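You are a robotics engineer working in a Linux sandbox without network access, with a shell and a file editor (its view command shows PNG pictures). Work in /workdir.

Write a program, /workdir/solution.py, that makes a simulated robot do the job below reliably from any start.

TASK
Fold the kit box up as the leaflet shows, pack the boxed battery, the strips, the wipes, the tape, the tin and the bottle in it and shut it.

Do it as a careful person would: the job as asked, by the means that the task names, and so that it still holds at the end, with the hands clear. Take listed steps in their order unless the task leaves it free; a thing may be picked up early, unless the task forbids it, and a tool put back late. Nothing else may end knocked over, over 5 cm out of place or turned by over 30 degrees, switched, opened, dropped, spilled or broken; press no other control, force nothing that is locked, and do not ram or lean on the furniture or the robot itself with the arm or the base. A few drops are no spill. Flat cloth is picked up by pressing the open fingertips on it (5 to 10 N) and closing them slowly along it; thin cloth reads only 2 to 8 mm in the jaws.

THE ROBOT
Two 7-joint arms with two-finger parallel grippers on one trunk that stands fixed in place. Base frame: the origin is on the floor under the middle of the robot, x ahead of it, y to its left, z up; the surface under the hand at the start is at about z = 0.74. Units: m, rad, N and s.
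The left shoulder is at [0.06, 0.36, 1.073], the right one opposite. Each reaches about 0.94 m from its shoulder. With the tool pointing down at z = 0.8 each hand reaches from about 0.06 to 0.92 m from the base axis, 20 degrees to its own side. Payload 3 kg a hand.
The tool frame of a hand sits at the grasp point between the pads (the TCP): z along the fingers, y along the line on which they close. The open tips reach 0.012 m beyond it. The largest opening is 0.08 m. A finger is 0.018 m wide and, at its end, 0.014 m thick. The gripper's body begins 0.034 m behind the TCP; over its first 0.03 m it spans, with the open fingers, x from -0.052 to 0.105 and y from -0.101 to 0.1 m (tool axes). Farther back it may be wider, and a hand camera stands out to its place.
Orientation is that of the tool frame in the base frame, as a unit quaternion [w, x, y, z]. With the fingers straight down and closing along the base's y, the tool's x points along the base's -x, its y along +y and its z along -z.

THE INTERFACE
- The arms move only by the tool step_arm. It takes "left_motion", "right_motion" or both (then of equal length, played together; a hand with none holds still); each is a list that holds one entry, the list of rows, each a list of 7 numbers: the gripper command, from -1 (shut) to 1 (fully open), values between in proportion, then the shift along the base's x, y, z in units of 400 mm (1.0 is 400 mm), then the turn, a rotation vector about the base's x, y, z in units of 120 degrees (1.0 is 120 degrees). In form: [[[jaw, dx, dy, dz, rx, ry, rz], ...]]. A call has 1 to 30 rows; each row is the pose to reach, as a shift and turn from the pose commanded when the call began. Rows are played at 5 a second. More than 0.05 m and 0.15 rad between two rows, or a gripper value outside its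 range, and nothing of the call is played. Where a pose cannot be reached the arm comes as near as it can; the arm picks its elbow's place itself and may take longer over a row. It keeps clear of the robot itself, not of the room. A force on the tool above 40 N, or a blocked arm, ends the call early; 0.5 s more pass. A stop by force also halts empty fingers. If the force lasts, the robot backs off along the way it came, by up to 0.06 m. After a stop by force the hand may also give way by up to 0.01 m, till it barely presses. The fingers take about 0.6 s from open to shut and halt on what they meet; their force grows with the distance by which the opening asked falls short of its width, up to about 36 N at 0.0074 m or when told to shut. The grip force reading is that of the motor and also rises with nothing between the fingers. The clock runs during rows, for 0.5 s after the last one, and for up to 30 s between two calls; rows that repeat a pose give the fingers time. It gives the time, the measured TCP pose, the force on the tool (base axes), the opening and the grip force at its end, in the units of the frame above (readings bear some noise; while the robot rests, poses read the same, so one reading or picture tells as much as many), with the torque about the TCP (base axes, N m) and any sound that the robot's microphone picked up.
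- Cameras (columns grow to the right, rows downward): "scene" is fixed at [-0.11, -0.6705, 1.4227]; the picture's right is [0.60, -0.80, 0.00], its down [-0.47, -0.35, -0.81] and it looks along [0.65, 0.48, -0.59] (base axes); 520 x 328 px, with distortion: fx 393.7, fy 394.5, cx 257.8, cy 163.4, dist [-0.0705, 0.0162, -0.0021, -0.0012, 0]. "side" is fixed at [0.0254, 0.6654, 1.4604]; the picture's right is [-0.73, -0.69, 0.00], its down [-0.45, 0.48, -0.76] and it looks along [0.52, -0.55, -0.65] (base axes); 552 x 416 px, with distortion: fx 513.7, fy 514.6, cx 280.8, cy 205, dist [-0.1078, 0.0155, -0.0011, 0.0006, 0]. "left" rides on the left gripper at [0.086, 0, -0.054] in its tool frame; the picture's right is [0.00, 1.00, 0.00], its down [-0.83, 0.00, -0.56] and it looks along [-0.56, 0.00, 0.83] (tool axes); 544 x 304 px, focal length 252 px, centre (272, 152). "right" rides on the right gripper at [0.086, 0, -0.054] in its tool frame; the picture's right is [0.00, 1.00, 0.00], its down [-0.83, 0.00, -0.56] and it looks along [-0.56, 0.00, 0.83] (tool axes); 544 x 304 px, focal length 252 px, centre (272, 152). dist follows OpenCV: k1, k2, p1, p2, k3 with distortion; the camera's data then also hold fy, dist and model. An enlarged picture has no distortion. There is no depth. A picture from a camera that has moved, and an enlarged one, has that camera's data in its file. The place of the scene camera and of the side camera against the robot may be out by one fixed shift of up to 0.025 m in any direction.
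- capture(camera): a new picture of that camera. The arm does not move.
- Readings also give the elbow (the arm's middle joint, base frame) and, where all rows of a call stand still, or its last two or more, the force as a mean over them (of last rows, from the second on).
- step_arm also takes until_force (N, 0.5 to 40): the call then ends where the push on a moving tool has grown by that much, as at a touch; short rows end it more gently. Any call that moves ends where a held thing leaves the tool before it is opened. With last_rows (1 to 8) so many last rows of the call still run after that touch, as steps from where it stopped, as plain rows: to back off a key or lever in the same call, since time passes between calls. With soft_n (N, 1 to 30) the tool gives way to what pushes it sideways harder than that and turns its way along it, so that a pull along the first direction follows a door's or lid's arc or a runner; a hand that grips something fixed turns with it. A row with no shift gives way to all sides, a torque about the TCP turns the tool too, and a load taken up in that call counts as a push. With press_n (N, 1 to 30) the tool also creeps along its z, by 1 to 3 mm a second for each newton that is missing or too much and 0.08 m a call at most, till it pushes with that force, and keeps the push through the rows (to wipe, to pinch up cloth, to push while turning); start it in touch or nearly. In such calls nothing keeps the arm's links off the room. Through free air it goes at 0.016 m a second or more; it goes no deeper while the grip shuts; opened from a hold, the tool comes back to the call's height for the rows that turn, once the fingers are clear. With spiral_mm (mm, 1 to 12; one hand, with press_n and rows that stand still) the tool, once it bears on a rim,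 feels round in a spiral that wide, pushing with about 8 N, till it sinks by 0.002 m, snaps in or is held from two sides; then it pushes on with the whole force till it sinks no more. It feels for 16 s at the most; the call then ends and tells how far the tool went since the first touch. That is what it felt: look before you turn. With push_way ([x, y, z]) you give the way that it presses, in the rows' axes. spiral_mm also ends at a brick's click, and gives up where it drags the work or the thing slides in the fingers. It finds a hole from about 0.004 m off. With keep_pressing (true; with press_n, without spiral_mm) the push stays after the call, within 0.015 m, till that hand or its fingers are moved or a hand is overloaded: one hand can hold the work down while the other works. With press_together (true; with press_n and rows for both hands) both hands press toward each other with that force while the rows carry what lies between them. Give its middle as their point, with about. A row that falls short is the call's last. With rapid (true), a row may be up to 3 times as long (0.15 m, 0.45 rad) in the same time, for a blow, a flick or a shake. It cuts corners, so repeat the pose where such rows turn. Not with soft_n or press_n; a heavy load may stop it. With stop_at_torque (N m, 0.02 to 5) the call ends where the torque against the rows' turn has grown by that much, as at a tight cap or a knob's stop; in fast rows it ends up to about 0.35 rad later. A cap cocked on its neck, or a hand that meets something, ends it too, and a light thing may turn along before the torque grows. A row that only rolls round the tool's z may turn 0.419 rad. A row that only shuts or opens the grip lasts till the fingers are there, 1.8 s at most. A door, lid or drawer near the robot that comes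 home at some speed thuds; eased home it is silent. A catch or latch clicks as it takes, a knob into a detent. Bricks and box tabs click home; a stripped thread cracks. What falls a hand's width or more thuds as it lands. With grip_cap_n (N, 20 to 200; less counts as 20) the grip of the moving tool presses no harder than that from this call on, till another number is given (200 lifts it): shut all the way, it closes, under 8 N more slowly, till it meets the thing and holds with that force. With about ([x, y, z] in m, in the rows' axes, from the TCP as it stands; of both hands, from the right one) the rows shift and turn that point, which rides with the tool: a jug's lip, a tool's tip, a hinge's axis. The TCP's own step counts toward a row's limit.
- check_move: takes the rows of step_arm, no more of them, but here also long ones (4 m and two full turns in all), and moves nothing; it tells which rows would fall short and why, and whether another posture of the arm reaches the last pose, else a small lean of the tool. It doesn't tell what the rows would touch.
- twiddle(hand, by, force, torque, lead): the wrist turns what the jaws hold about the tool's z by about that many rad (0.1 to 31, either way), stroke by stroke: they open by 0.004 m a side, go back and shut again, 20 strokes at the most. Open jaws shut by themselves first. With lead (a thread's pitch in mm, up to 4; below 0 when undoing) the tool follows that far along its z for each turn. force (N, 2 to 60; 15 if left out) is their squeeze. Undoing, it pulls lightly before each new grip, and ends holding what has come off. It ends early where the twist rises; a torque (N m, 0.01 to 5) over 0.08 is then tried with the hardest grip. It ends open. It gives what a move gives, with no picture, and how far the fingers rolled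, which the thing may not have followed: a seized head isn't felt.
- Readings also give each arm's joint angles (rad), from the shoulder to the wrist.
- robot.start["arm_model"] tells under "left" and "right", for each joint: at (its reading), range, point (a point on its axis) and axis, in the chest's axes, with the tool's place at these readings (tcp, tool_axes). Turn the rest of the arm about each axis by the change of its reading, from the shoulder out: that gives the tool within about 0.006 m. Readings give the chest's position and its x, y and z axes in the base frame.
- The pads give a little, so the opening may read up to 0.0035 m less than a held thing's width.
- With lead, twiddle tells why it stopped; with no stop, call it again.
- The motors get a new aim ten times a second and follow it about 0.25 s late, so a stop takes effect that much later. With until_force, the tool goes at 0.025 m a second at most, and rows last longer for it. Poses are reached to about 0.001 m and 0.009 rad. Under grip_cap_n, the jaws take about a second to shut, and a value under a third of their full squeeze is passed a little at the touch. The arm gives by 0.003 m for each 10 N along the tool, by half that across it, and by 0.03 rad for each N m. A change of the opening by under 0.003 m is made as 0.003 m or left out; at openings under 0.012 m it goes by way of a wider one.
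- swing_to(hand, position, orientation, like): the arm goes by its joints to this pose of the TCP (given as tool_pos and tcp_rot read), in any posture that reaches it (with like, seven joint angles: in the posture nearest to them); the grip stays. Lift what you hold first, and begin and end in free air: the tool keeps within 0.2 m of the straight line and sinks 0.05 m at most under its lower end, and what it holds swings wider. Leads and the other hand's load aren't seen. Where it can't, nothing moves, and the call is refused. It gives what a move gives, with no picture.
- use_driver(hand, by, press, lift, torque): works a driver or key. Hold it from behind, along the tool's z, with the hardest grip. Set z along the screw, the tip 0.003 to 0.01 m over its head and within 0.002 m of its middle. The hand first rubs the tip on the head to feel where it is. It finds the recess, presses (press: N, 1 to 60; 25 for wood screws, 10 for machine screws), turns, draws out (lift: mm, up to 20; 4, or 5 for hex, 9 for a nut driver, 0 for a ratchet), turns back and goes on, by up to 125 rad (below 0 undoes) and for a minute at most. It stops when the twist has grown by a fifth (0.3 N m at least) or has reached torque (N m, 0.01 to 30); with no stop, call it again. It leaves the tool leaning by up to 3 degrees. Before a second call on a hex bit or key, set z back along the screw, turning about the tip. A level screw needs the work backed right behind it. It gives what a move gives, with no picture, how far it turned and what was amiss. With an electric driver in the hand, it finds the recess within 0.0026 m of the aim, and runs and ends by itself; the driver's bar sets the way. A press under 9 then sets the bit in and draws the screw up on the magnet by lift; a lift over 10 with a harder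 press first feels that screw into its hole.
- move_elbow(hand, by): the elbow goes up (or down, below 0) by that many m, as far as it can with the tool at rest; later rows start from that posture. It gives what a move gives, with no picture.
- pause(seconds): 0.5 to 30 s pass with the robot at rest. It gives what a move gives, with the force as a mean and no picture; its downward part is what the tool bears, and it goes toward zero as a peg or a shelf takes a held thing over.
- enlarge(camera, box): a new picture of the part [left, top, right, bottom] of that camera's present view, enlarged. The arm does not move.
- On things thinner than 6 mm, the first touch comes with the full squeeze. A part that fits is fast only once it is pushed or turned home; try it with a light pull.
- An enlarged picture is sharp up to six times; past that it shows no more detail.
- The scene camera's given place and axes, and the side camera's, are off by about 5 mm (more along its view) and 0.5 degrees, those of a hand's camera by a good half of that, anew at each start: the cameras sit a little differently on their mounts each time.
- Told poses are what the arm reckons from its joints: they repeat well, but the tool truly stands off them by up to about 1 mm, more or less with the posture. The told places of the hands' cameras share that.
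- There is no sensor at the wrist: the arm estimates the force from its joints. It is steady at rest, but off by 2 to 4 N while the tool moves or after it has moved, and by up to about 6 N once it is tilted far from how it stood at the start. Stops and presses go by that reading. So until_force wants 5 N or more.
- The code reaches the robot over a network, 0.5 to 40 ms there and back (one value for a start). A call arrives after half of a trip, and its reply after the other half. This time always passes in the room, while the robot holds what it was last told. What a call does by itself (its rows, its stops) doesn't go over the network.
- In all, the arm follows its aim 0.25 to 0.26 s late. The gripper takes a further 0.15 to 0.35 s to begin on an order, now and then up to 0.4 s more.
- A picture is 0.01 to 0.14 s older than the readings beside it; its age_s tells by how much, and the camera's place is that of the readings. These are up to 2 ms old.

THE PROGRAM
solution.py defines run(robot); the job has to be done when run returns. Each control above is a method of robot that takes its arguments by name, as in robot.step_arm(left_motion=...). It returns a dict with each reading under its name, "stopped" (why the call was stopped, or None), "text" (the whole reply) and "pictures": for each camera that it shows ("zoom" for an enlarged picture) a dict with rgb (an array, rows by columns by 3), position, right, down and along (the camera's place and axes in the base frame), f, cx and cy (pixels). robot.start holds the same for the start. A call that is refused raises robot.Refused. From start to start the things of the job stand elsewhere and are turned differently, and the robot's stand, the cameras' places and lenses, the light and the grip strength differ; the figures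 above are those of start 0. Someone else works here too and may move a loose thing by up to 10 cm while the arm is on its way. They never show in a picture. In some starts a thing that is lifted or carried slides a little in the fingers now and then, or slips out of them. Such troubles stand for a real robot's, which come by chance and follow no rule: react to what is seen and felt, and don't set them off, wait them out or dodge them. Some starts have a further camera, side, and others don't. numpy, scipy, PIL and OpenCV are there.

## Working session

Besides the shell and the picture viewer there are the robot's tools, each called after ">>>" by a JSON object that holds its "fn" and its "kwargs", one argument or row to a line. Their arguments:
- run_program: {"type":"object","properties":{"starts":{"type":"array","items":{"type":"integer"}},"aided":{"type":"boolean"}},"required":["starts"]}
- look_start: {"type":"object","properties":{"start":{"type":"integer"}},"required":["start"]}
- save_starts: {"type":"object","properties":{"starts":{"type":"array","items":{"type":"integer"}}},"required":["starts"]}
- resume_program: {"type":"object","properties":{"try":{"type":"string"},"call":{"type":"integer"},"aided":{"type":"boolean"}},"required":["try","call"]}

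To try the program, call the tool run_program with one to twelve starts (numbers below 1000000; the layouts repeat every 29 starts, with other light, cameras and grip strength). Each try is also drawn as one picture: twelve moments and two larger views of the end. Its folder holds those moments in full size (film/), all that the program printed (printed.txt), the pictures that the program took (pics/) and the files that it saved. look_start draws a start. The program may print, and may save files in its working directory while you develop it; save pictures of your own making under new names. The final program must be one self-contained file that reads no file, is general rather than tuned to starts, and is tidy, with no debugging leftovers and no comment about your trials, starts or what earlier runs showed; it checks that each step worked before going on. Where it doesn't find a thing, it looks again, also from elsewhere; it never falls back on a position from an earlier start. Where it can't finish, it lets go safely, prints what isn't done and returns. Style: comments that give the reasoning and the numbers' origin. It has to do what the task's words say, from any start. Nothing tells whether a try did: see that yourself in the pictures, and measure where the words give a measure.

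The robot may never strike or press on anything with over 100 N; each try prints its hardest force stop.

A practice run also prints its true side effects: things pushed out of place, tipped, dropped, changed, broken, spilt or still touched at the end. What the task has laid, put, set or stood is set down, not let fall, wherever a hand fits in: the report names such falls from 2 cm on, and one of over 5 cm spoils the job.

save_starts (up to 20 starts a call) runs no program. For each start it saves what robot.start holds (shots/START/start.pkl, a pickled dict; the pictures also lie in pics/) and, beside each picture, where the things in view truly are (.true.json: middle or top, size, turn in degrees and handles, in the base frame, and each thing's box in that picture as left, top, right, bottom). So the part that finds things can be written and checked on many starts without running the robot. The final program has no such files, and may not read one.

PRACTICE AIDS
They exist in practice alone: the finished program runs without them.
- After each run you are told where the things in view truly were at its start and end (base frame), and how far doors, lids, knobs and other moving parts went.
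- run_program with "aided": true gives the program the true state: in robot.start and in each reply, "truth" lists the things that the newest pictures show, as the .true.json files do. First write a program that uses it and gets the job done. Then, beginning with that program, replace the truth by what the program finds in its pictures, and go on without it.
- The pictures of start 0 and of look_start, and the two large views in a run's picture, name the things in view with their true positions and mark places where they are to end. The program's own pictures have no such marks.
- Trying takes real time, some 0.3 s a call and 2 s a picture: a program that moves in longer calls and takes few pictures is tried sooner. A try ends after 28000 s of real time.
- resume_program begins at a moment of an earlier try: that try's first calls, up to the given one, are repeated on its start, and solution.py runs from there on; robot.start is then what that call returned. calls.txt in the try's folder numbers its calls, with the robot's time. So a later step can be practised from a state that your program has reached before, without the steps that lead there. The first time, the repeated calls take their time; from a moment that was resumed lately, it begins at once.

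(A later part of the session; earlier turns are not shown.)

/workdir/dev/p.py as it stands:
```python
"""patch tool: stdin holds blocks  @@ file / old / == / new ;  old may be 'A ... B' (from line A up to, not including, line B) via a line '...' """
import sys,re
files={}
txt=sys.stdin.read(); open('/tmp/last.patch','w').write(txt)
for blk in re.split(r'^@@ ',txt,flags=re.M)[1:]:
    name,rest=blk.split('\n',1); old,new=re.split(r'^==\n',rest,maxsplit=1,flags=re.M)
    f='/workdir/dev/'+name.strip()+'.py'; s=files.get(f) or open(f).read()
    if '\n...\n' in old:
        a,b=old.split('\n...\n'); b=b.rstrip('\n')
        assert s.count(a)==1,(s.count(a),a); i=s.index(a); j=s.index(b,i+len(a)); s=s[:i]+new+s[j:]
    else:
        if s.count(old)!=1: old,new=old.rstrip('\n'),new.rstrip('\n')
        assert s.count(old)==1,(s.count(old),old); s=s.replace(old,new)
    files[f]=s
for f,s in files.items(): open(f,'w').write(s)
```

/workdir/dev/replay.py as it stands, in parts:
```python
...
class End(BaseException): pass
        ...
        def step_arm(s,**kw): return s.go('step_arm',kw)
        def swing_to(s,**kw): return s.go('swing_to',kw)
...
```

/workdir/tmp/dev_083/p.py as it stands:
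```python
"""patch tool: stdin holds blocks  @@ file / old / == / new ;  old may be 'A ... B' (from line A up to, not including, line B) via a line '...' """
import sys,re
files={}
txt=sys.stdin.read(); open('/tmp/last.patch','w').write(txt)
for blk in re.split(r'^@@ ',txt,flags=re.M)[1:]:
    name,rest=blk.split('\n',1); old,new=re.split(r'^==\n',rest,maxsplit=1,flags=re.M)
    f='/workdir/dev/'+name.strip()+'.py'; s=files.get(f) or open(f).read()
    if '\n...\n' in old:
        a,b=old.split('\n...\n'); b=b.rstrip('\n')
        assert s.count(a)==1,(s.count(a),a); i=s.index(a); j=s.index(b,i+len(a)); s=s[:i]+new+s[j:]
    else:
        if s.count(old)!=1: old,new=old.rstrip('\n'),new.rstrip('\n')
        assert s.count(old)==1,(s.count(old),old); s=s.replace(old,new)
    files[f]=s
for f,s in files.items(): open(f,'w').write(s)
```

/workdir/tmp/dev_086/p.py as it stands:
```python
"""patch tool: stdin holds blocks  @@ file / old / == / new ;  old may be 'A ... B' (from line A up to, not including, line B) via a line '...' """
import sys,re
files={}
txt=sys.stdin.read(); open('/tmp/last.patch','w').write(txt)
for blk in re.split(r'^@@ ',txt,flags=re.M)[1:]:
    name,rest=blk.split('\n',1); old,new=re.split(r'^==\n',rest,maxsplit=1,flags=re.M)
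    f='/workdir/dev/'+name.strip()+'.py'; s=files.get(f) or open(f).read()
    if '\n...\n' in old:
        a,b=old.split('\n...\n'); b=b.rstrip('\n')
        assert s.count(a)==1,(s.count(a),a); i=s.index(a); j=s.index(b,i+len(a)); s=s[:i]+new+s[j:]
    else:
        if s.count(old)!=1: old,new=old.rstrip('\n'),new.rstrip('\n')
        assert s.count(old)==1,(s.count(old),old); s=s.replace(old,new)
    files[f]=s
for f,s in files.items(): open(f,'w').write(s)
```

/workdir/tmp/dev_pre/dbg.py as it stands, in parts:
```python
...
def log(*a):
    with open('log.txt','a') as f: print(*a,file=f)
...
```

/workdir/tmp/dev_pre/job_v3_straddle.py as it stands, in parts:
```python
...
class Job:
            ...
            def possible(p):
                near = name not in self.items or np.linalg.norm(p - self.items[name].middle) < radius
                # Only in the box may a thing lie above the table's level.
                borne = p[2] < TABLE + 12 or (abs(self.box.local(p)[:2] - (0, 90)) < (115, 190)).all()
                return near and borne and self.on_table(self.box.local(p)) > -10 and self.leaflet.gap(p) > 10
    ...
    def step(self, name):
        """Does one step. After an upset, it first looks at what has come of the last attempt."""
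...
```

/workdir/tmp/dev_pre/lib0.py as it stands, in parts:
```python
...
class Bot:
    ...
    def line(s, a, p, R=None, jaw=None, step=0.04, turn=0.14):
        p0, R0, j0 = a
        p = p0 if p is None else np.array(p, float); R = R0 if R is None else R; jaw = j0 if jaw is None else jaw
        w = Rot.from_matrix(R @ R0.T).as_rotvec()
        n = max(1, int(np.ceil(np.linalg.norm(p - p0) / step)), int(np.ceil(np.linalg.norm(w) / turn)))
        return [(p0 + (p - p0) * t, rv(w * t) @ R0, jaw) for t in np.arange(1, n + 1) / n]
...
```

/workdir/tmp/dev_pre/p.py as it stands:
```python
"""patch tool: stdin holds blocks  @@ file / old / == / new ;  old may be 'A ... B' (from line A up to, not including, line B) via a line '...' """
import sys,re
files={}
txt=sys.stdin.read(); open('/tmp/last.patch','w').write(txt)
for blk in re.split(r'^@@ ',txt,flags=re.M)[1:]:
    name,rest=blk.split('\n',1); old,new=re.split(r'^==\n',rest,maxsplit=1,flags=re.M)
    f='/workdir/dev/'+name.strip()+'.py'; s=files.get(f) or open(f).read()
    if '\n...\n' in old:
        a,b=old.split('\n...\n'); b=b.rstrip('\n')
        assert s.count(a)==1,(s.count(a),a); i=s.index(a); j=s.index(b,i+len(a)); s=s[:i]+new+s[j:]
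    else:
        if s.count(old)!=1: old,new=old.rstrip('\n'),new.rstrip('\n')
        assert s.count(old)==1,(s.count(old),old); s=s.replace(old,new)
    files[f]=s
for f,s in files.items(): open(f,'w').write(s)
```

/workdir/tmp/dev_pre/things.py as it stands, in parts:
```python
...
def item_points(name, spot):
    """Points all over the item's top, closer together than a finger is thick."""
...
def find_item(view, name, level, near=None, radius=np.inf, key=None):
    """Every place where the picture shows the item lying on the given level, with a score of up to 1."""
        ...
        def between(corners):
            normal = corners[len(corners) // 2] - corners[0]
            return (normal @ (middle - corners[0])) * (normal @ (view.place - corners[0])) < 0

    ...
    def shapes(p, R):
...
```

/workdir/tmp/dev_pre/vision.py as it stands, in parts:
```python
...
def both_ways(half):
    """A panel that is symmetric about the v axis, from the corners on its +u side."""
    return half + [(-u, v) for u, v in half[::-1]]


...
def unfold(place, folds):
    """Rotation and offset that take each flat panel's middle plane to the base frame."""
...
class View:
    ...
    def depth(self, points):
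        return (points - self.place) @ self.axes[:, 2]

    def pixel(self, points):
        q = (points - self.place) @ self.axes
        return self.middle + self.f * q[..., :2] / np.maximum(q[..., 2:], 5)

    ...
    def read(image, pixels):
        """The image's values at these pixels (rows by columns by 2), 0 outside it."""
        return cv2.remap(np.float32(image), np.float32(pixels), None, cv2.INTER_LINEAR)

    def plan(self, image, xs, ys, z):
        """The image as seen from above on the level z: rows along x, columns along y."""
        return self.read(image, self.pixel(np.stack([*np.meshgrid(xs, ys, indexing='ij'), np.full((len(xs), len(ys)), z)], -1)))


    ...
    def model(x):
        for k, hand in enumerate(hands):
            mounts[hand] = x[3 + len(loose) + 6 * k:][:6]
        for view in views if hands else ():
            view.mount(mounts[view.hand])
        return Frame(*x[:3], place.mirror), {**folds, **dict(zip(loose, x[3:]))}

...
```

```bash
cd /workdir; cat > dev/head.py <<'E'
"""Folds the kit box as the leaflet shows, packs the six items in it and shuts the lid.

The two hand cameras find everything. A model of the blank, with an angle for each crease, is fitted to the card's
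outline in their pictures. That gives the box's place before each step, and shows afterwards whether the step worked.
One hand pins the card while the other folds. Held for 6 s, a crease springs back to 0.6 of its angle, so each is bent
well past the angle at which it has to rest. After an upset the hands let go, look again and repeat the step.

Lengths are in mm, angles in degrees and forces in N. The robot's figures come from its description and its arm model,
those of the blank and the items are their own dimensions, and the ways of the fingers follow from both.
"""
E
cat > dev/core.py <<'E'
import collections
import contextlib
import itertools
import re

import cv2
import numpy as np
from scipy.spatial.transform import Rotation

DEG = np.pi / 180
UP = np.array([0.0, 0.0, 1.0])
HANDS = ('left', 'right')
# From the robot's data: the shoulders' axes, the fingertips in tool axes, and how far the wrist lies behind the TCP.
SHOULDERS = {'left': np.array([60.0, 360.0]), 'right': np.array([60.0, -360.0])}
TIP = np.array([0.0, 0.0, 12.0])
WRIST = 207.0
# With the fingers straight down at the table, the wrist gets 805 mm from the shoulder's axis; 20 are kept in hand.
REACH = 785
# The table's given height and the card's thickness. Where a millimetre counts, the fingers feel for the card.
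TABLE = 740.0
CARD = 3.0


class Upset(Exception):
    """Something is not as expected: the hands let go, look again and repeat the step."""


# ---------------------------------------------------------------- geometry

def sin(a):
    return np.sin(a * DEG)


def cos(a):
    return np.cos(a * DEG)


def wrap(a, period=360):
    return (a + period / 2) % period - period / 2


def heading(a):
    return np.array([cos(a), sin(a), 0.0])


def bearing(way):
    return np.arctan2(way[1], way[0]) / DEG


def turn(axis, degrees):
    return cv2.Rodrigues(np.array(axis, float) * degrees * DEG)[0]


def attitude(camera, lean=0.0, toward=0.0):
    """Fingers down, the camera's side facing the heading `camera`; the hand's top then leans to the heading `toward`."""
    x = heading(camera)
    return turn(heading(toward + 90), lean) @ np.column_stack([x, np.cross(-UP, x), -UP])


def block(xs, ys, zs):
    return np.array(list(itertools.product(xs, ys, zs)), float)


class Frame:
    """The box's own axes: u toward the robot, v toward the lid, w up from the table under the floor's middle.

    The blank is symmetric, so with its lid on the robot's other side the same moves serve, mirrored.
    """

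    def __init__(self, x, y, yaw, mirror=False):
        self.origin, self.yaw, self.mirror = np.array([x, y, TABLE]), yaw, mirror
        self.axes = turn(UP, yaw) @ np.diag([-1.0 if mirror else 1.0, 1, 1])
        self.flip = np.diag([1, -1.0 if mirror else 1.0, 1])

    def point(self, p):
        return self.origin + np.array(p, float) @ self.axes.T

    def local(self, p):
        return (np.array(p, float) - self.origin) @ self.axes

    def way(self, d):
        return [float(a) for a in self.axes @ np.array(d, float)]

    def pose(self, p, R, part=TIP):
        """The TCP pose that puts the tool's point `part` at p."""
        return self.point(np.array(p, float) - R @ np.array(part, float)), self.axes @ R @ self.flip

    def unpose(self, pose, part=TIP):
        R = self.axes.T @ pose[1] @ self.flip
        return self.local(pose[0]) + R @ np.array(part, float), R


# ---------------------------------------------------------------- the hands

def other(hand):
    return HANDS[hand == 'left']


def nearest_hand(p):
    return min(HANDS, key=lambda hand: np.linalg.norm(p[:2] - SHOULDERS[hand]))


def hand_blocks(opening):
    """The hand as blocks (x range, y range, lowest z) in tool axes.

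    First the fingers, which thicken upward, with the room between them: a wall that stood there would be gripped along
    with an item. The last four are the body, the plug box, the camera and the wrist.
    """
    fingers = [(-9, 9, -opening / 2 - thick, opening / 2 + thick, z) for thick, z in ((14, 12), (20, -10), (27, -22))]
    body = [(-31, 31, -101, 101, -34), (-54, -30, -16, 16, -47), (30, 105, -16, 16, -50), (-55, 55, -55, 55, -115)]
    return np.array(fingers + body)


def hand_corners(p, R):
    """Points on the lower edges of the hand whose fingertips are at p."""
    corners = [block((x0, x1), np.linspace(y0, y1, 2 + int((y1 - y0) / 60)), (z,)) for x0, x1, y0, y1, z in hand_blocks(0)]
    return (np.vstack(corners) - TIP) @ R.T + p


def gap_to(points, pose, blocks):
    """How far the points stay from the blocks, which go on upward because the hand comes from above."""
    x, y, z = np.moveaxis(((points - pose[0]) @ pose[1])[:, None], -1, 0)
    x0, x1, y0, y1, low = blocks.T
    return np.maximum.reduce([x0 - x, x - x1, y0 - y, y - y1, z - low]).min(initial=500)


def tool_pose(reading, hand):
    w, x, y, z = reading[hand + '_tcp_rot']
    return np.array(reading[hand + '_tool_pos']) * 1000, Rotation.from_quat([x, y, z, w]).as_matrix()


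def wrist_roll(hand, pose):
    """The last joint's angle for this pose, counted from the middle of its range, which goes 164 degrees either way."""
    return wrap(bearing(pose[1][:, 0]) - bearing(pose[0][:2] - SHOULDERS[hand]) - (135 if hand == 'left' else 225))


def stretch(hand, pose):
    """How far the wrist is from the shoulder's axis, and how near it may come before the elbow is folded right up."""
    wrist = pose[0] - WRIST * pose[1][:, 2]
    # Folded up, the arm keeps joint 6 204 mm from the shoulder (1073 high); the hand's axis lies 88 mm beyond that joint.
    return np.linalg.norm(wrist[:2] - SHOULDERS[hand]), 88 + np.sqrt(max(204 ** 2 - (wrist[2] - 1073) ** 2, 135 ** 2))


def eased(hand, p, R, margin):
    """The pose, leaning away from the shoulder about the fingertips if it is too near for the arm."""
    reach, least = stretch(hand, (p, R))
    missing = np.clip(least + margin - reach, 0, 110)
    lean = turn(heading(bearing(p[:2] - SHOULDERS[hand]) + 90), missing / (WRIST + TIP[2]) / DEG)
    return p + R @ TIP - lean @ R @ TIP, lean @ R


def robot_parts(reading):
    """Convex bodies around the fingers, hands and wrists, to be left out of the pictures."""
    parts = []
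    for hand in HANDS:
        (p, R), gap = tool_pose(reading, hand), reading[hand + '_opening'] * 500
        own = [np.vstack([block((-9, 9), (s * gap, s * (gap + 14)), (low,)),
                          block((-9, 9), (s * gap, s * (gap + thick)), (high,))])
               for s in (1, -1) for low, high, thick in ((12, -9, 14), (-6, -36, 27))]
        own += [block((-54, 31), (-102, 102), (-36, -115)), block((-50, 50), (-50, 50), (-115, -260))]
        parts += [corners @ R.T + p for corners in own]
    return parts


class Arms:
    """Plays poses (base frame; position, rotation and perhaps an opening) and keeps track of what was commanded."""

    def __init__(self, robot):
        self.robot, self.last = robot, robot.start
        self.aim = {hand: self.pose(hand) for hand in HANDS}
        self.jaw = {hand: self.opening(hand) for hand in HANDS}
        # Hands whose aim is only estimated, the clicks heard, and further mm to keep between wrist and shoulder.
        self.unsure, self.clicks, self.cramped = set(), 0, 0

    def pose(self, hand):
        return tool_pose(self.last, hand)

    def opening(self, hand):
        return self.last[hand + '_opening'] * 1000

    def force(self, hand):
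        return np.array(self.last[hand + '_wrist_force'], float)

    def joints(self, hand):
        return self.last[hand + '_joint angles']

    def rolled(self, hand):
        """The last joint's reading, counted like `wrist_roll`."""
        return (self.joints(hand)[6] / DEG + 45) * (1 if hand == 'left' else -1)

    def holds(self, hand):
        """The thinnest item is 16 mm thick. Fingers that have lost their load read no force until they meet."""
        return self.opening(hand) > 10 and self.last[hand + '_finger_force'] > 6

    def route(self, hand, poses, opening=None, step=40.0, twist=8.0, margin=0):
        """Rows through the poses, at most `step` mm and `twist` degrees apart; the robot takes 50 mm and 8.6 degrees."""
        (p0, R0), rows, jaw = self.aim[hand], [], self.jaw[hand] if opening is None else opening
        rolled = self.rolled(hand)
        for p, R, *more in poses:
            jaw = more[0] if more else jaw
            # A roll may have to go the long way round, to stay within the last joint's range.
            roll = wrap(bearing(R[:, 0]) - bearing(R0[:, 0]))
            if abs(roll) > 30:
                roll += 360 * round((wrist_roll(hand, (p, R)) - rolled - roll) / 360)
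            rolled += roll
            tilt = Rotation.from_matrix(turn(UP, -roll) @ R @ R0.T).as_rotvec() / DEG
            fewest = int(np.ceil(max(1, np.linalg.norm(p - p0) / step, np.hypot(roll, np.linalg.norm(tilt)) / twist)))
            # Leaning away from the shoulder adds to the turn from row to row, and may call for more rows.
            for n in (fewest, 2 * fewest, 4 * fewest):
                way = [eased(hand, p0 + (p - p0) * k, turn(UP, roll * k) @ turn(tilt, k) @ R0, margin + self.cramped)
                       for k in np.arange(n + 1) / n]
                if all(np.trace(a[1].T @ b[1]) > 1 + 2 * cos(8.4) for a, b in zip(way, way[1:])):
                    break
            if not rows:
                # The first lean for a greater margin takes rows of its own.
                first = Rotation.from_matrix(way[0][1] @ R0.T).as_rotvec() / DEG
                m = int(np.linalg.norm(first) / 8 + 0.99)
                rows += [(p0 + (way[0][0] - p0) * k, turn(first, k) @ R0, jaw) for k in np.arange(1, m + 1) / max(m, 1)]
            rows += [(*pose, jaw) for pose in way[1:]]
            p0, R0 = p, R
        return rows

    def send(self, routes, **options):
        """One call with as many of the rows as it takes (30, within 400 mm and 120 degrees); answers how many that is."""
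        motions, n = {}, 30
        for hand, rows in routes.items():
            p0, R0 = self.aim[hand]
            motions[hand] = np.array([[np.clip(jaw / 40 - 1, -1, 1), *(p - p0) / 400,
                                       *Rotation.from_matrix(R @ R0.T).as_rotvec() / (120 * DEG)] for p, R, jaw in rows[:n]])
            n = min([n, len(rows), *np.flatnonzero(abs(motions[hand][:, 1:]).max(1) > 0.99)])
        self.last = self.robot.step_arm(**{hand + '_motion': [rows[:n].tolist()] for hand, rows in motions.items()}, **options)
        self.clicks += sum(line.count('click') for line in self.last['text'].splitlines() if line.startswith('heard'))
        return n

    def play(self, routes, may_stop=False, carrying=False, **options):
        """Plays each hand's rows. A stop is an upset, unless it may stop: then the answer tells whether it got through."""
        n, done, slips = max(map(len, routes.values())), 0, 0
        routes = {hand: rows + rows[-1:] * (n - len(rows)) for hand, rows in routes.items()}
        while done < n:
            end = done + self.send({hand: rows[done:] for hand, rows in routes.items()}, **options)
            why = self.last['stopped'] or ('out of reach' if 'out of reach' in self.last['text'] else None)
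            folded = why == 'out of reach' and max(self.joints(hand)[3] for hand in routes) > 2.95
            if folded or re.search(r'4[\d, ]* at its end', self.last['text']):
                # The elbow (joint 4, up to 3.04 rad) is folded right up, in a posture that needs more room than most.
                self.cramped = min(self.cramped + 10, 40)
            for hand, rows in routes.items():
                p, R, self.jaw[hand] = rows[end - 1]
                if 'press_n' in options:
                    # The press has crept along its way; as the arm gives, the aim lies 1 mm beyond the tool for each 4 N.
                    way = np.array(options['push_way'])
                    p = p + way * (way @ (self.pose(hand)[0] - p) - 0.25 * way @ self.force(hand))
                self.aim[hand] = self.pose(hand) if why else (p, R)
                if why or 'press_n' in options:
                    self.unsure.add(hand)
            if why and 'left the tool' in why and not carrying and slips < 6:
                # A finger that slides off a panel it pushes reads like a lost load: go on from that row.
                row = re.search(r'row (\d+)', why)
                end, slips = done + (int(row.group(1)) - 1 if row else 0), slips + 1
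            elif why and (why == 'out of reach' or not may_stop):
                raise Upset(why)
            elif why:
                return False
            done = end
        return True

    def move(self, hand, *poses, opening=None, step=40.0, twist=8.0, free=False, **options):
        """Five rows pass in a second, so `step` sets the speed. A `free` move ends in free air."""
        through = self.play({hand: self.route(hand, poses or [self.aim[hand]], opening, step, twist)}, **options)
        if free and through:
            self.resync(hand)
        return through

    def press(self, hand, poses, force, way, **options):
        return self.move(hand, *poses, press_n=force, push_way=way, **options)

    def go(self, poses, **options):
        """Moves through free air with one hand or both, and stands still long enough for a sharp picture."""
        self.play({hand: self.route(hand, way + way[-1:] * 2, margin=20) for hand, way in poses.items()}, **options)
        for hand in poses:
            self.resync(hand)

    def resync(self, hand):
        """In free air the tool stands where it is commanded, which a press or a stop has left unknown."""
        if hand in self.unsure or np.linalg.norm(self.pose(hand)[0] - self.aim[hand][0]) > 1.5:
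            self.aim[hand] = self.pose(hand)
            self.unsure.discard(hand)

    def swing(self, hand, pose, like=(0.6, -0.3, 0, 2.5, 0, 1.0, 0.6)):
        """By the joints to this pose, if there is a way, in the posture nearest to `like` (rad): as given, elbow up."""
        x, y, z, w = Rotation.from_matrix(pose[1]).as_quat().tolist()
        joints = self.joints(hand)  # DEV
        with contextlib.suppress(self.robot.Refused):
            self.last = self.robot.swing_to(hand=hand, position=(pose[0] / 1000).tolist(), orientation=[w, x, y, z],
                                            like=list(like))
            log('   swung', hand, np.round(joints, 1), np.round(self.joints(hand), 1))  # DEV
            self.aim[hand] = self.pose(hand)

    def unwind(self, hand):
        """Near the trunk the shoulder's first and third joints wind up against each other, which costs reach later."""
        if abs(self.joints(hand)[2]) > 0.7:
            self.swing(hand, self.pose(hand))

    def pause(self, seconds):
        self.last = self.robot.pause(seconds=seconds)
E
python3 dev/p.py <<'E'
@@ vision
def make_panels():
    """name: (parent, point on the crease, heading from the crease to the free edge, flat outline)."""
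==
def make_panels():
    """The blank's cut, as name: (parent, point on the crease, heading from the crease to the free edge, flat outline).

    The floor is 213 by 178 mm between its creases and the walls are 50 high. The front wall goes on into the wall top
    and the inner wall with its two tabs; the back wall goes on into the lid, which bears the flap and the two wings.
    """
@@ vision
        'inner': ('top', (0, -146), -90, both_ways([(41, -194.3), (43, -197.3), (73, -197.3), (75, -194.3), (101.3, -194.3), (103.3, -146)])),
==
        'inner': ('top', (0, -146), -90,
                  both_ways([(41, -194.3), (43, -197.3), (73, -197.3), (75, -194.3), (101.3, -194.3), (103.3, -146)])),
@@ vision
        panels[end + ' front ear'] = (end + ' side', (0, -85.7), -90,
...
    return panels
==
        panels[end + ' front ear'] = (end + ' side', (0, -85.7), -90, side(
            (109.5, -145.7), (144.5, -145.7), (154.5, -125.5), (154.5, -85.7), (109.5, -85.7)))
        panels[end + ' back ear'] = (end + ' side', (0, 85.7), 90, side(
            (109.5, 85.7), (154.5, 85.7), (154.5, 123), (144.5, 143), (109.5, 143)))
        panels[end + ' wing'] = ('lid', (s * 102, 0), 90 - s * 90, side(
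            (102, 146), (111, 147), (121, 154), (136, 175.5), (143.8, 191.5), (143.8, 284.5), (102, 300)))
@@ vision
PANELS = make_panels()


def rim_samples
==
def rim_samples
@@ vision
RIMS = {name
==
PANELS = make_panels()
RIMS = {name
@@ vision
def solids(place, folds):
==
def along(a):
    """The way along a panel that has turned up by `a` from lying toward the lid; for the front's, count from 180 down."""
    return np.array([0, cos(a), sin(a)])


def solids(place, folds):
@@ vision
        own, pixels = own[own.mean(1) >= np.median(own.mean(1))], pixels[(pixels.mean(1) > 45) & (pixels.mean(1) < 190)]
...
        for spread in (0.2, 0.15):
==
        own = own[own.mean(1) >= np.median(own.mean(1))]
        own = own / own.mean(1, keepdims=True)
        grey = 110 * np.median(own[own[:, 0] - own[:, 2] <= np.median(own[:, 0] - own[:, 2])], 0)
        # Most of what has nearly that cast, and is neither deep shadow nor paper, is the table.
        pixels = pixels[(pixels.mean(1) > 45) & (pixels.mean(1) < 190)]
@@ vision
        self.light = (r + g + b) / 3
...
    def mount(self, error):
==
        self.light, self.warmth = (r + g + b) / 3, r - b
        # Card is brown: warmer than anything grey, less so than the orange tape, with its green midway between.
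        green = (g - (r + b) / 2) / (self.light + 0.1)
        self.card = (self.warmth > 0.2 * (self.light + 0.1)) & (self.warmth < 0.8 * self.light) & (abs(green) < 0.12)

@@ vision
    def ground(self, pixels, z):
==
    def ground(self, pixels, z):
        """Where the pixels' rays meet the level z."""
@@ vision
            d = self.depth(corners) - 15
==
            # What lies less than 15 mm before the lens is cut off.
            d = self.depth(corners) - 15
@@ vision
        return self.read(image, self.pixel(np.stack([*np.meshgrid(xs, ys, indexing='ij'), np.full((len(xs), len(ys)), z)], -1)))


def outline_matches(view, place, folds, reach):
...
    for name, (R, t) in frames.items():
==
        cells = np.stack([*np.meshgrid(xs, ys, indexing='ij'), np.full((len(xs), len(ys)), z)], -1)
        return self.read(image, self.pixel(cells))


def outline_in(view, place, folds):
    """Points along the panels' rims: the panel's name, the place on the flat blank and in the room, and the pixel normal."""
    names, local, points, ways, outward = [], [], [], [], []
    for name, (R, t) in unfold(place, folds).items():
@@ vision
        local.append(rim), points.append(rim @ R.T + t), ways.append(way @ R.T), outward.append(out)
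...
    at = view.pixel(points)
==
        for found, more in ((local, rim), (points, rim @ R.T + t), (ways, way @ R.T), (outward, out)):
            found.append(more)
    local, points, ways, outward = map(np.vstack, (local, points, ways, outward))
@@ vision
    normal /= np.linalg.norm(normal, axis=1, keepdims=True) + 1e-9
...
    free = view.read(view.free, lines) > 0.99
==
    return np.array(names), local, points, normal / (np.linalg.norm(normal, axis=1, keepdims=True) + 1e-9)


def outline_matches(view, place, folds, reach):
    """Pairs points of the box's outline with the card's edge in the picture, up to `reach` pixels off."""
    names, local, points, normal = outline_in(view, place, folds)
    at, scale = view.pixel(points), view.f / np.maximum(view.depth(points), 40)
    steps = np.arange(-reach - 3, reach + 3.1, 0.5)
    lines = at[:, None] + steps[:, None] * normal[:, None]
    # Only edges against the table count: 4 to 9 mm farther out, the box must have ended.
    beyond = at[:, None] + (np.array([4.0, 6.5, 9])[:, None] * scale[:, None, None] + 1) * normal[:, None]
@@ vision
    warmth, card = view.read(view.warmth, lines), view.read(view.card, lines) > 0.5
==
    # The edge is where the warmth drops most within 2 pixels, with card 3 pixels inside and none 3 pixels outside.
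    warmth, card = view.read(view.warmth, lines), view.read(view.card, lines) > 0.5
@@ vision
    normal /= np.hypot(1, 0.6 * view.f / np.maximum(view.depth(points), 40))[:, None]
==
    normal /= np.hypot(1, 0.6 * scale)[:, None]
@@ vision
def misses(view, match, frames):
==
def match_errors(view, match, frames):
@@ vision
def fit_box(views, place, folds, slack, mounts=None, reaches=(14, 8, 4, 3), off=40):
...
    loose, hands = list(slack), list(mounts or ())
==
# The share of the outline that is found, the place's uncertainty in mm, and the pixels that box and card don't have in common.
Fit = collections.namedtuple('Fit', 'place folds share unsure misfit')


def fit_box(views, place, folds, slack, mounts=None, reaches=(14, 8, 4, 3), off=40):
    """Fits the box's place, the folds named in `slack` (each with its spread in degrees) and, if given, the mounts.

    The place may be `off` mm out. The hand cameras' mounts are said to be off by 2 to 3 mm and 0.3 degrees.
    """
@@ vision
        return np.concatenate([misses(view, match, frames) for view, match in zip(views, matches)])
==
        return np.concatenate([match_errors(view, match, frames) for view, match in zip(views, matches)])
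@@ vision
            # Neighbouring points share their errors, so each counts as if it were 2 pixels unsure.
==
            # Neighbouring points share their errors, so each counts as if it were 2 pixels unsure; strays count less.
@@ vision
    matches, unsure = [outline_matches(view, *model(x), reaches[-1]) for view in views], np.sqrt(np.diag(np.linalg.inv(H)))
==
    matches = [outline_matches(view, *model(x), reaches[-1]) for view in views]
    unsure = np.sqrt(np.diag(np.linalg.inv(H)))
@@ vision
    return Fit(*model(x), share, max(*unsure[:2], 2 * unsure[2]), misfit)


# The share of the outline that is found, the place's uncertainty in mm, and the pixels that box and card don't have in common.
Fit = collections.namedtuple('Fit', 'place folds share unsure misfit')
==
    # A degree of turn moves the walls by 2 mm.
    return Fit(*model(x), share, max(*unsure[:2], 2 * unsure[2]), misfit)
@@ vision
                shadow = view.place + (corners - view.place) * (view.place[2] - z) / np.maximum(view.place[2] - corners[:, 2:], 20)
                cv2.fillConvexPoly(shape, cv2.convexHull(np.int32(((shadow - place.origin)[:, 1::-1] / cell + n) * 8)), 1, shift=3)
==
                # A raised panel hides the table farther out, like a shadow cast from the camera.
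                below = np.maximum(view.place[2] - corners[:, 2:], 20)
                shadow = view.place + (corners - view.place) * (view.place[2] - z) / below - place.origin
                cv2.fillConvexPoly(shape, cv2.convexHull(np.int32((shadow[:, 1::-1] / cell + n) * 8)), 1, shift=3)
@@ vision
            best = max(best, (np.corrcoef([view.read(view.light, at)[free] for view, at in zip(views, pixels)])[0, 1], slope))
==
            prints = [view.read(view.light, at)[free] for view, at in zip(views, pixels)]
            best = max(best, (np.corrcoef(prints)[0, 1], slope))
@@ things
ITEMS = {'battery': (102, 48, 17, 'black'), 'strips': (70, 40, 16, 'purple'), 'wipes': (58, 46, 18, 'green'),
         'tape': (44, 44, 20, 'orange'), 'tin': (40, 40, 18, 'white'), 'bottle': (70, 30, 18, 'blue')}
ROUND = ('tape', 'tin')
# Only an item that has fallen has a tilt, which is a rotation in its own axes.
==
ITEMS = {'battery': (102, 48, 17, 'black'), 'strips': (70, 40, 16, 'purple'), 'wipes': (58, 46, 18, 'green'),
         'tape': (44, 44, 20, 'orange'), 'tin': (40, 40, 18, 'white'), 'bottle': (70, 30, 18, 'blue')}
ROUND = ('tape', 'tin')
# Where an item lies and how well it matches. Only one that has fallen has a tilt, which is a rotation in its own axes.
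@@ things
def colours(view):
...
def filled(mask, convex=False):
==
def colours(view):
    """Masks of the items' colours. The table reads 1, and each limit lies between it, or the card, and that colour."""
    if view.colours is None:
        r, g, b = cv2.split(view.rgb)
        light, plain = view.light + 0.1, np.ptp(view.rgb, axis=2) < 0.13
        view.colours = dict(
            black=plain & (view.light < 0.53), dark=plain & (view.light < 0.68),
            purple=np.minimum(r, b) - g > 0.1 * light, green=g - np.maximum(r, b) > 0.14 * light,
            orange=(view.warmth > 0.66 * light) & (r - g > 0.33 * light), blue=(b - g > 0.22 * light) & (g > r),
            white=(view.light > 1.33) & (abs(view.warmth) < 0.2 * light), glare=view.light > 1.55)
    return view.colours


@@ things
    """Slides the item's outline over the picture as seen from above on the level of the item's top."""
    length, _, height, _ = ITEMS[name]
    top = middle + UP * height / 2
==
    """Slides the item's outline over the picture as seen from above on the level of the item's top.

    The score is 1 where all inside the outline has the item's colours and nothing in a rim of 4 mm around it has.
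    """
    length, _, height, _ = ITEMS[name]
    top = middle + UP * height / 2
    # On that level the item's foot appears smaller, and shifted toward the camera.
@@ things
        score = cv2.matchTemplate(plan, np.float32(inside / inside.sum() - around / max(around.sum(), 1)), cv2.TM_CCORR) / 2
==
        template = np.float32(inside / inside.sum() - around / max(around.sum(), 1))
        score = cv2.matchTemplate(plan, template, cv2.TM_CCORR) / 2
@@ things
        size = area * (view.depth(middle) / view.f) ** 3 * view.f / (view.place[2] - middle[2]) / (300 if key == 'blue' else length * width)
...
        turns = [0] if name in ROUND else np.arange(0, 360 if name == 'bottle' else 180, 10)
==
        # The patch's size on the table against that of the item's top; of the bottle only the cap, 300 mm^2, is blue.
        size = area * (view.depth(middle) / view.f) ** 3 * view.f / (view.place[2] - middle[2])
        if area < 12 or not 0.3 < size / (300 if key == 'blue' else length * width) < 4:
            continue
        if near is not None and np.linalg.norm((middle - near)[:2]) > radius + length / 2:
            continue
@@ things
        steps, top = np.arange(-38, 39, 2.0), spot.middle + UP * height / 2
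==
        # The bottle's white body looks like the tin, but has the blue cap beside it.
        steps, top = np.arange(-38, 39, 2.0), spot.middle + UP * height / 2
@@ things
    # Black turns to dark grey in a reflection, but shadows are dark grey too: the better of both readings counts.
...
    return [spot for k, spot
==
    if key == 'black':
        # Black turns to dark grey in a reflection, but shadows are dark grey too: the better of both readings counts.
        spots += find_item(view, name, level, near, radius, 'dark')
    spots.sort(key=lambda s: -s.score)
@@ things
    spots = [(spot, view) for view in views for spot in find_item(view, name, level) if spot.score > 0.45 and possible(spot.middle)]
...
    return best[1]
==
    spots = [(spot, view) for view in views for spot in find_item(view, name, level)
             if spot.score > 0.45 and possible(spot.middle)]
    best = (-1, None)
    for spot, _ in spots:
        group = [(s, view) for s, view in spots if np.linalg.norm(s.middle - spot.middle) < 14]
        weight = sum(s.score - 0.55 - np.linalg.norm(s.middle - spot.middle) / 150 for s, _ in group)
        if weight > best[0] and any(s.score > 0.7 for s, _ in group):
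            # Of the group, a good match from close by tells the place best.
            best = weight, max(group, key=lambda g: g[0].score - np.linalg.norm(g[0].middle - g[1].place) / 2000)[0]
@@ things
        whole = cv2.morphologyEx(filled(has['orange'] | has['glare'] & ~has['white']), cv2.MORPH_OPEN, np.ones((5, 5), np.uint8))
==
        whole = filled(has['orange'] | has['glare'] & ~has['white'])
        whole = cv2.morphologyEx(whole, cv2.MORPH_OPEN, np.ones((5, 5), np.uint8))
@@ things
    """The pose of an item that may lie any way up and on top of things: there its shape covers its colours in all the pictures."""
==
    """The pose of an item that may lie any way up and on top of things, up to 360 mm from where it was lost.

    The places in the room that have its colours in most of the pictures are tried, the nearer and lower ones first.
    """
@@ things
            close = {other: spot for other, spot in others.items() if np.linalg.norm(spot.middle - middle) < 110}
==
            close = {n: spot for n, spot in others.items() if np.linalg.norm(spot.middle - middle) < 110}
@@ things
        windows.append((view, corner, scale, view.read(image, corner + scale * np.stack(np.meshgrid(*[np.arange(2 * n + 1)] * 2), -1))))
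==
        pixels = corner + scale * np.stack(np.meshgrid(*[np.arange(2 * n + 1)] * 2), -1)
        windows.append((view, corner, scale, view.read(image, pixels)))
@@ things
                cv2.fillConvexPoly(shape, cv2.convexHull(np.int32((view.pixel(part @ R.T + p) - corner) / scale * 16)), 1, shift=4)
==
                outline = (view.pixel(part @ R.T + p) - corner) / scale
                cv2.fillConvexPoly(shape, cv2.convexHull(np.int32(outline * 16)), 1, shift=4)
@@ things
    around = np.concatenate([image[cv2.dilate(shape, np.ones((9, 9), np.uint8)) > shape] for shape, image in shapes(p, R)])
==
    rim = np.ones((9, 9), np.uint8)
    around = np.concatenate([image[cv2.dilate(shape, rim) > shape] for shape, image in shapes(p, R)])
@@ things
            rim = parts[0] * (1, 1, 0) @ R[2] / (width / 2)
            shown = [parts[0][(rim > 0.35) | (parts[0][:, 2] > 0) & (R[2, 2] > 0.35)]]
==
            facing = parts[0] * (1, 1, 0) @ R[2] / (width / 2)
            shown = [parts[0][(facing > 0.35) | (parts[0][:, 2] > 0) & (R[2, 2] > 0.35)]]
@@ things
    """The leaflet's stand: a wedge, 193 mm deep and 265 mm high, behind the foot of its printed face."""
==
    """The leaflet's stand: a wedge, 193 mm deep and 265 mm high, behind the foot of its printed face from a to b."""
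@@ things
        white = view.plan(filled((view.light > 1.33) & (abs(view.warmth) < 0.2 * view.light) & view.free), xs, ys, level) > 0.5
        white = cv2.morphologyEx(np.uint8(white), cv2.MORPH_OPEN, np.ones((3, 3), np.uint8))
        _, labels, stats, _ = cv2.connectedComponentsWithStats(white)
==
        white = filled((view.light > 1.33) & (abs(view.warmth) < 0.2 * view.light) & view.free)
        white = cv2.morphologyEx(np.uint8(view.plan(white, xs, ys, level) > 0.5), cv2.MORPH_OPEN, np.ones((3, 3), np.uint8))
        _, labels, stats, _ = cv2.connectedComponentsWithStats(white)
        # No item has a white patch anywhere near 8000 mm^2.
@@ things
    points, best = np.array(points).reshape(-1, 2), []
==
    # The foot's line is the one that most of the sheet's near edge lies on.
    points, best = np.array(points).reshape(-1, 2), []
@@ things
    # Seen edge-on, the sheet seems to go on beyond its foot. The foot is the 420 mm with the most votes just behind that line.
==
    # Seen edge-on, the sheet seems to go on beyond its foot. It is 420 mm wide: those with the most votes behind the line.
@@ things
        light = np.where(view.plan(plain, xs, ys, box.origin[2]) > 0.99, view.plan(view.light, xs, ys, box.origin[2]), np.nan)
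==
        light = np.where(view.plan(plain, xs, ys, TABLE) > 0.99, view.plan(view.light, xs, ys, TABLE), np.nan)
        # Steps under 0.02 are grain. Capped at 0.08, a short, strong one doesn't outweigh a long, faint one.
E
cat > dev/plan.py <<'E'


def find_clutter(views, box, leaflet, edge, items):
    """Whatever else stands on the table, as columns of points: places where no picture shows the plain top."""
    xs, ys = np.arange(edge[0] + 30, 1000, 12.0), np.arange(-850, 750, 12.0)
    odd = shown = 0
    for view in views:
        free = view.plan(view.free, xs, ys, TABLE) > 0.99
        marked = (np.ptp(view.rgb, axis=2) > 0.25 * view.light) | (abs(view.light - 1) > 0.35)
        odd, shown = odd + free * (view.plan(filled(marked), xs, ys, TABLE) > 0.5), shown + free
    cells = block(xs, ys, (TABLE,))[((odd == shown) & (shown > 1)).ravel()]
    cells = cells[(leaflet.gap(cells) > 40) & (Floor({}).gap(box.local(cells)) > 25)]
    for name, spot in items.items():
        cells = away_from(cells, name, spot)
    return np.vstack([cells + UP * w for w in (20, 70, 130)])


def away_from(points, name, spot):
    """The points that are neither the item nor its shadow."""
    return points[np.linalg.norm((points - spot.middle)[:, :2], axis=1) > ITEMS[name][0] * 0.6 + 25]


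# ---------------------------------------------------------------- where to work on the box

# Where the finger comes down beside each panel's free edge (u range, v range).
FINGER_ROOM = {'near side': ((156, 182), (-85, 85)), 'far side': ((-182, -156), (-85, 50)),
               'near wing': ((143, 176), (238, 286)), 'far wing': ((-169, -143), (192, 292)),
               'front': ((-16, 16), (-240, -194)), 'flap': ((-20, 20), (348, 378))}
# Where each step takes a hand farthest out and nearest to the leaflet: step, hand (0 at the front wall, 1 at the lid),
# fingertips and camera's heading. The items' farthest places count as part of the last step.
FAR_WORK = (('far side', 0, (-173, 35, 0), 0), ('far front ear', 0, (-108, -124, 20), -90),
            ('far back ear', 1, (-108, 124, 20), 90), ('near wing', 0, (-82, 140, 0), -90), ('far wing', 1, (-160, 276, 0), 0),
            ('lid', 0, (-60, 40, 10), -90), ('lid', 1, (-60, 40, 10), -90), ('lid', 1, (-40, -26, 10), 0))
# Where they come nearest to the shoulders.
NEAR_WORK = (('near front ear', 0, (108, -124, 0)), ('near wing', 1, (166, 274, 0)), ('lid', 1, (0, 300, 0)))


class Floor:
    """The part of the table that the box covers with these folds, and that the fingers need at the panels to be folded."""

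    def __init__(self, folds=None, to_fold=()):
        # A map of 2 mm cells, from 400 mm before the box's middle on.
        free, origin = np.ones((400, 500), np.uint8), Frame(0, 0, 0)
        card = [] if folds is None else [origin.local(s) for s in solids(origin, folds)]
        for corners in card + [block(*FINGER_ROOM[n], (0,)) for n in to_fold if n in FINGER_ROOM]:
            cv2.fillConvexPoly(free, cv2.convexHull(np.int32(np.round(corners[:, 1::-1] / 2 + 200))), 0)
        self.map = np.minimum(cv2.distanceTransform(free, cv2.DIST_L2, 5), 500) * 2

    def gap(self, local):
        cell = np.clip(np.int32(np.round(local[..., :2] / 2 + 200)), 0, (399, 499))
        return self.map[cell[..., 0], cell[..., 1]]


def box_points(place, folds):
    """Points along all the panels' rims, and all over the back wall and the lid."""
    frames = unfold(place, folds)
    parts = [(name, RIMS[name][0]) for name in frames]
    parts += [(name, block(range(-95, 96, 10), range(*vs, 10), (0,))) for name, vs in (('back', (95, 139)), ('lid', (145, 307)))]
    return np.vstack([points @ frames[name][0].T + frames[name][1] for name, points in parts])


def slide_way(box, goal, n):
    """The box's places at n even stages of a slide to the goal."""
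    now, then = np.r_[box.origin[:2], goal.yaw + wrap(box.yaw - goal.yaw)], np.r_[goal.origin[:2], goal.yaw]
    return [Frame(*now + (then - now) * k, goal.mirror) for k in np.linspace(0, 1, n)]


def plan_place(box, folds, to_fold, leaflet, edge, span, items, misses):
    """The best place to work on the box, away from those where the arms fell short, and the items that lie in the way.

    A place costs 100 for what rules it out, and 1 for each 12 mm by which a margin is less than wanted. The box is led
    by its near side, so it stays where it is until that stands.
    """
    square, may_move = 0 if box.mirror else 180, 'near side' not in to_fold
    now = np.r_[box.origin[:2], square + wrap(box.yaw - square)]
    grid = block(np.arange(380, 650, 8), np.arange(-168, 170, 12), square + np.arange(-12, 13, 3))
    places, side = np.vstack([now, grid if may_move else now]), np.array([-1.0 if box.mirror else 1.0, 1])
    hands = HANDS[::-1] if box.mirror else HANDS

    def spin(points, yaws):
        c, s = cos(yaws)[:, None], sin(yaws)[:, None]
        return np.stack([c * points[..., 0] - s * points[..., 1], s * points[..., 0] + c * points[..., 1]], -1)

    def placed(local, where=places):
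        local = np.array(local, float)
        flat = spin(local[:, :2] * side, where[:, 2]) + where[:, None, :2]
        return np.concatenate([flat, np.broadcast_to(TABLE + local[:, 2:], flat.shape[:2] + (1,))], -1)

    def short(value, needed, wanted):
        # The place that the box has is judged 6 mm more leniently, or it would be moved again and again.
        return 100 * (value + 6 * (np.arange(len(value)) == 0) < needed) + np.maximum(wanted - value, 0) / 12

    # The hands keep off the leaflet, the table bears the box, and the arms are neither stretched nor folded right up.
    work = [(hands[k], p, camera) for name, k, p, camera in FAR_WORK if name in to_fold]
    corners = placed(np.vstack([hand_corners(p, attitude(camera)) for _, p, camera in work]))
    cost = short(leaflet.gap(corners).min(1), 10, 25)
    near = placed([(106, -89, 0), (106, 89, 0), (70, 300, 0)])
    cost += short((near[..., 0] - edge[0] - edge[1] * near[..., 1]).min(1), 10, 30)
    ends = placed([(0, -195, 0), (0, 340, 0)])[..., 1]
    cost += short(np.minimum(ends - span[0], span[1] - ends).min(1), -60, -20)
    for hand in HANDS:
        wrists = placed([p for mine, p, _ in work if mine == hand])[..., :2]
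        cost += 1.5 * short(REACH - np.linalg.norm(wrists - SHOULDERS[hand], axis=2).max(1), 0, 60)
    for name, k, p in NEAR_WORK:
        if name in to_fold:
            cost += 1.5 * short(np.linalg.norm(placed([p])[:, 0, :2] - SHOULDERS[hands[k]], axis=1), 266, 310)
    # Turned too far one way, the arms would meet at the far side; the other way and close to the trunk, at the near wing.
    askew = (places[:, 2] - square) * side[0]
    cost += 100 * (abs(askew - 5) > 11.5) + 30 * (askew > (places[:, 0] - 395) / 8) * ('near wing' in to_fold)
    # The blank's middle lies 50 to 75 mm from the floor's toward the lid, and belongs between the shoulders.
    cost += (askew / 8) ** 2 + ((places[:, 1] * side[0] - 50) / 80) ** 2
    # Close to its shoulder, the wrist of the hand at the lid swings out into the other's way to the far side.
    cost += 30 * (np.linalg.norm(places[:, :2] - SHOULDERS[hands[1]], axis=1) < 510) * ('far side' in to_fold)
    cost += sum(60 * np.exp(-((places[:, :2] - miss[:2]) ** 2).sum(1) / 40 ** 2) for miss in misses)
    # A slide has to be worth its trouble, the more so once the far side stands.
    cost[0] -= 4 if 'far side' in to_fold else 10
    best = np.argsort(cost)[:1500]
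    places, cost = places[best], cost[best]

    # On the way there, card that starts nearer than 8 mm to something must only not come any nearer.
    body, room = Floor(folds), Floor(None, to_fold if may_move else to_fold[:1])
    stages, outline = [now + (places - now) * k for k in np.linspace(0, 1, 9)], box.local(box_points(box, folds))[::6]
    gaps = np.array([leaflet.gap(placed(outline, stage)).min(1) for stage in stages])
    cost += 20 * np.maximum(np.minimum(gaps[0] - 1, 8) - gaps, 0).max(0)
    blocked = {}
    for name, spot in items.items():
        def gap(floor, where):
            return floor.gap(spin(item_points(name, spot)[:, :2] - where[:, None, :2], -where[:, 2]) * side).min(1)
        gaps = np.array([gap(body, stage) for stage in stages])
        blocked[name] = (gaps.min(0) < np.clip(gaps[0] - 1, 1, 8)) & (best != 0) | (gap(room, places) < 4)
        cost += 5 * blocked[name]
    k = cost.argmin()
    return Frame(*places[k], box.mirror) if best[k] else box, [name for name in items if blocked[name][k]]
E
```

```text
(no output)
```

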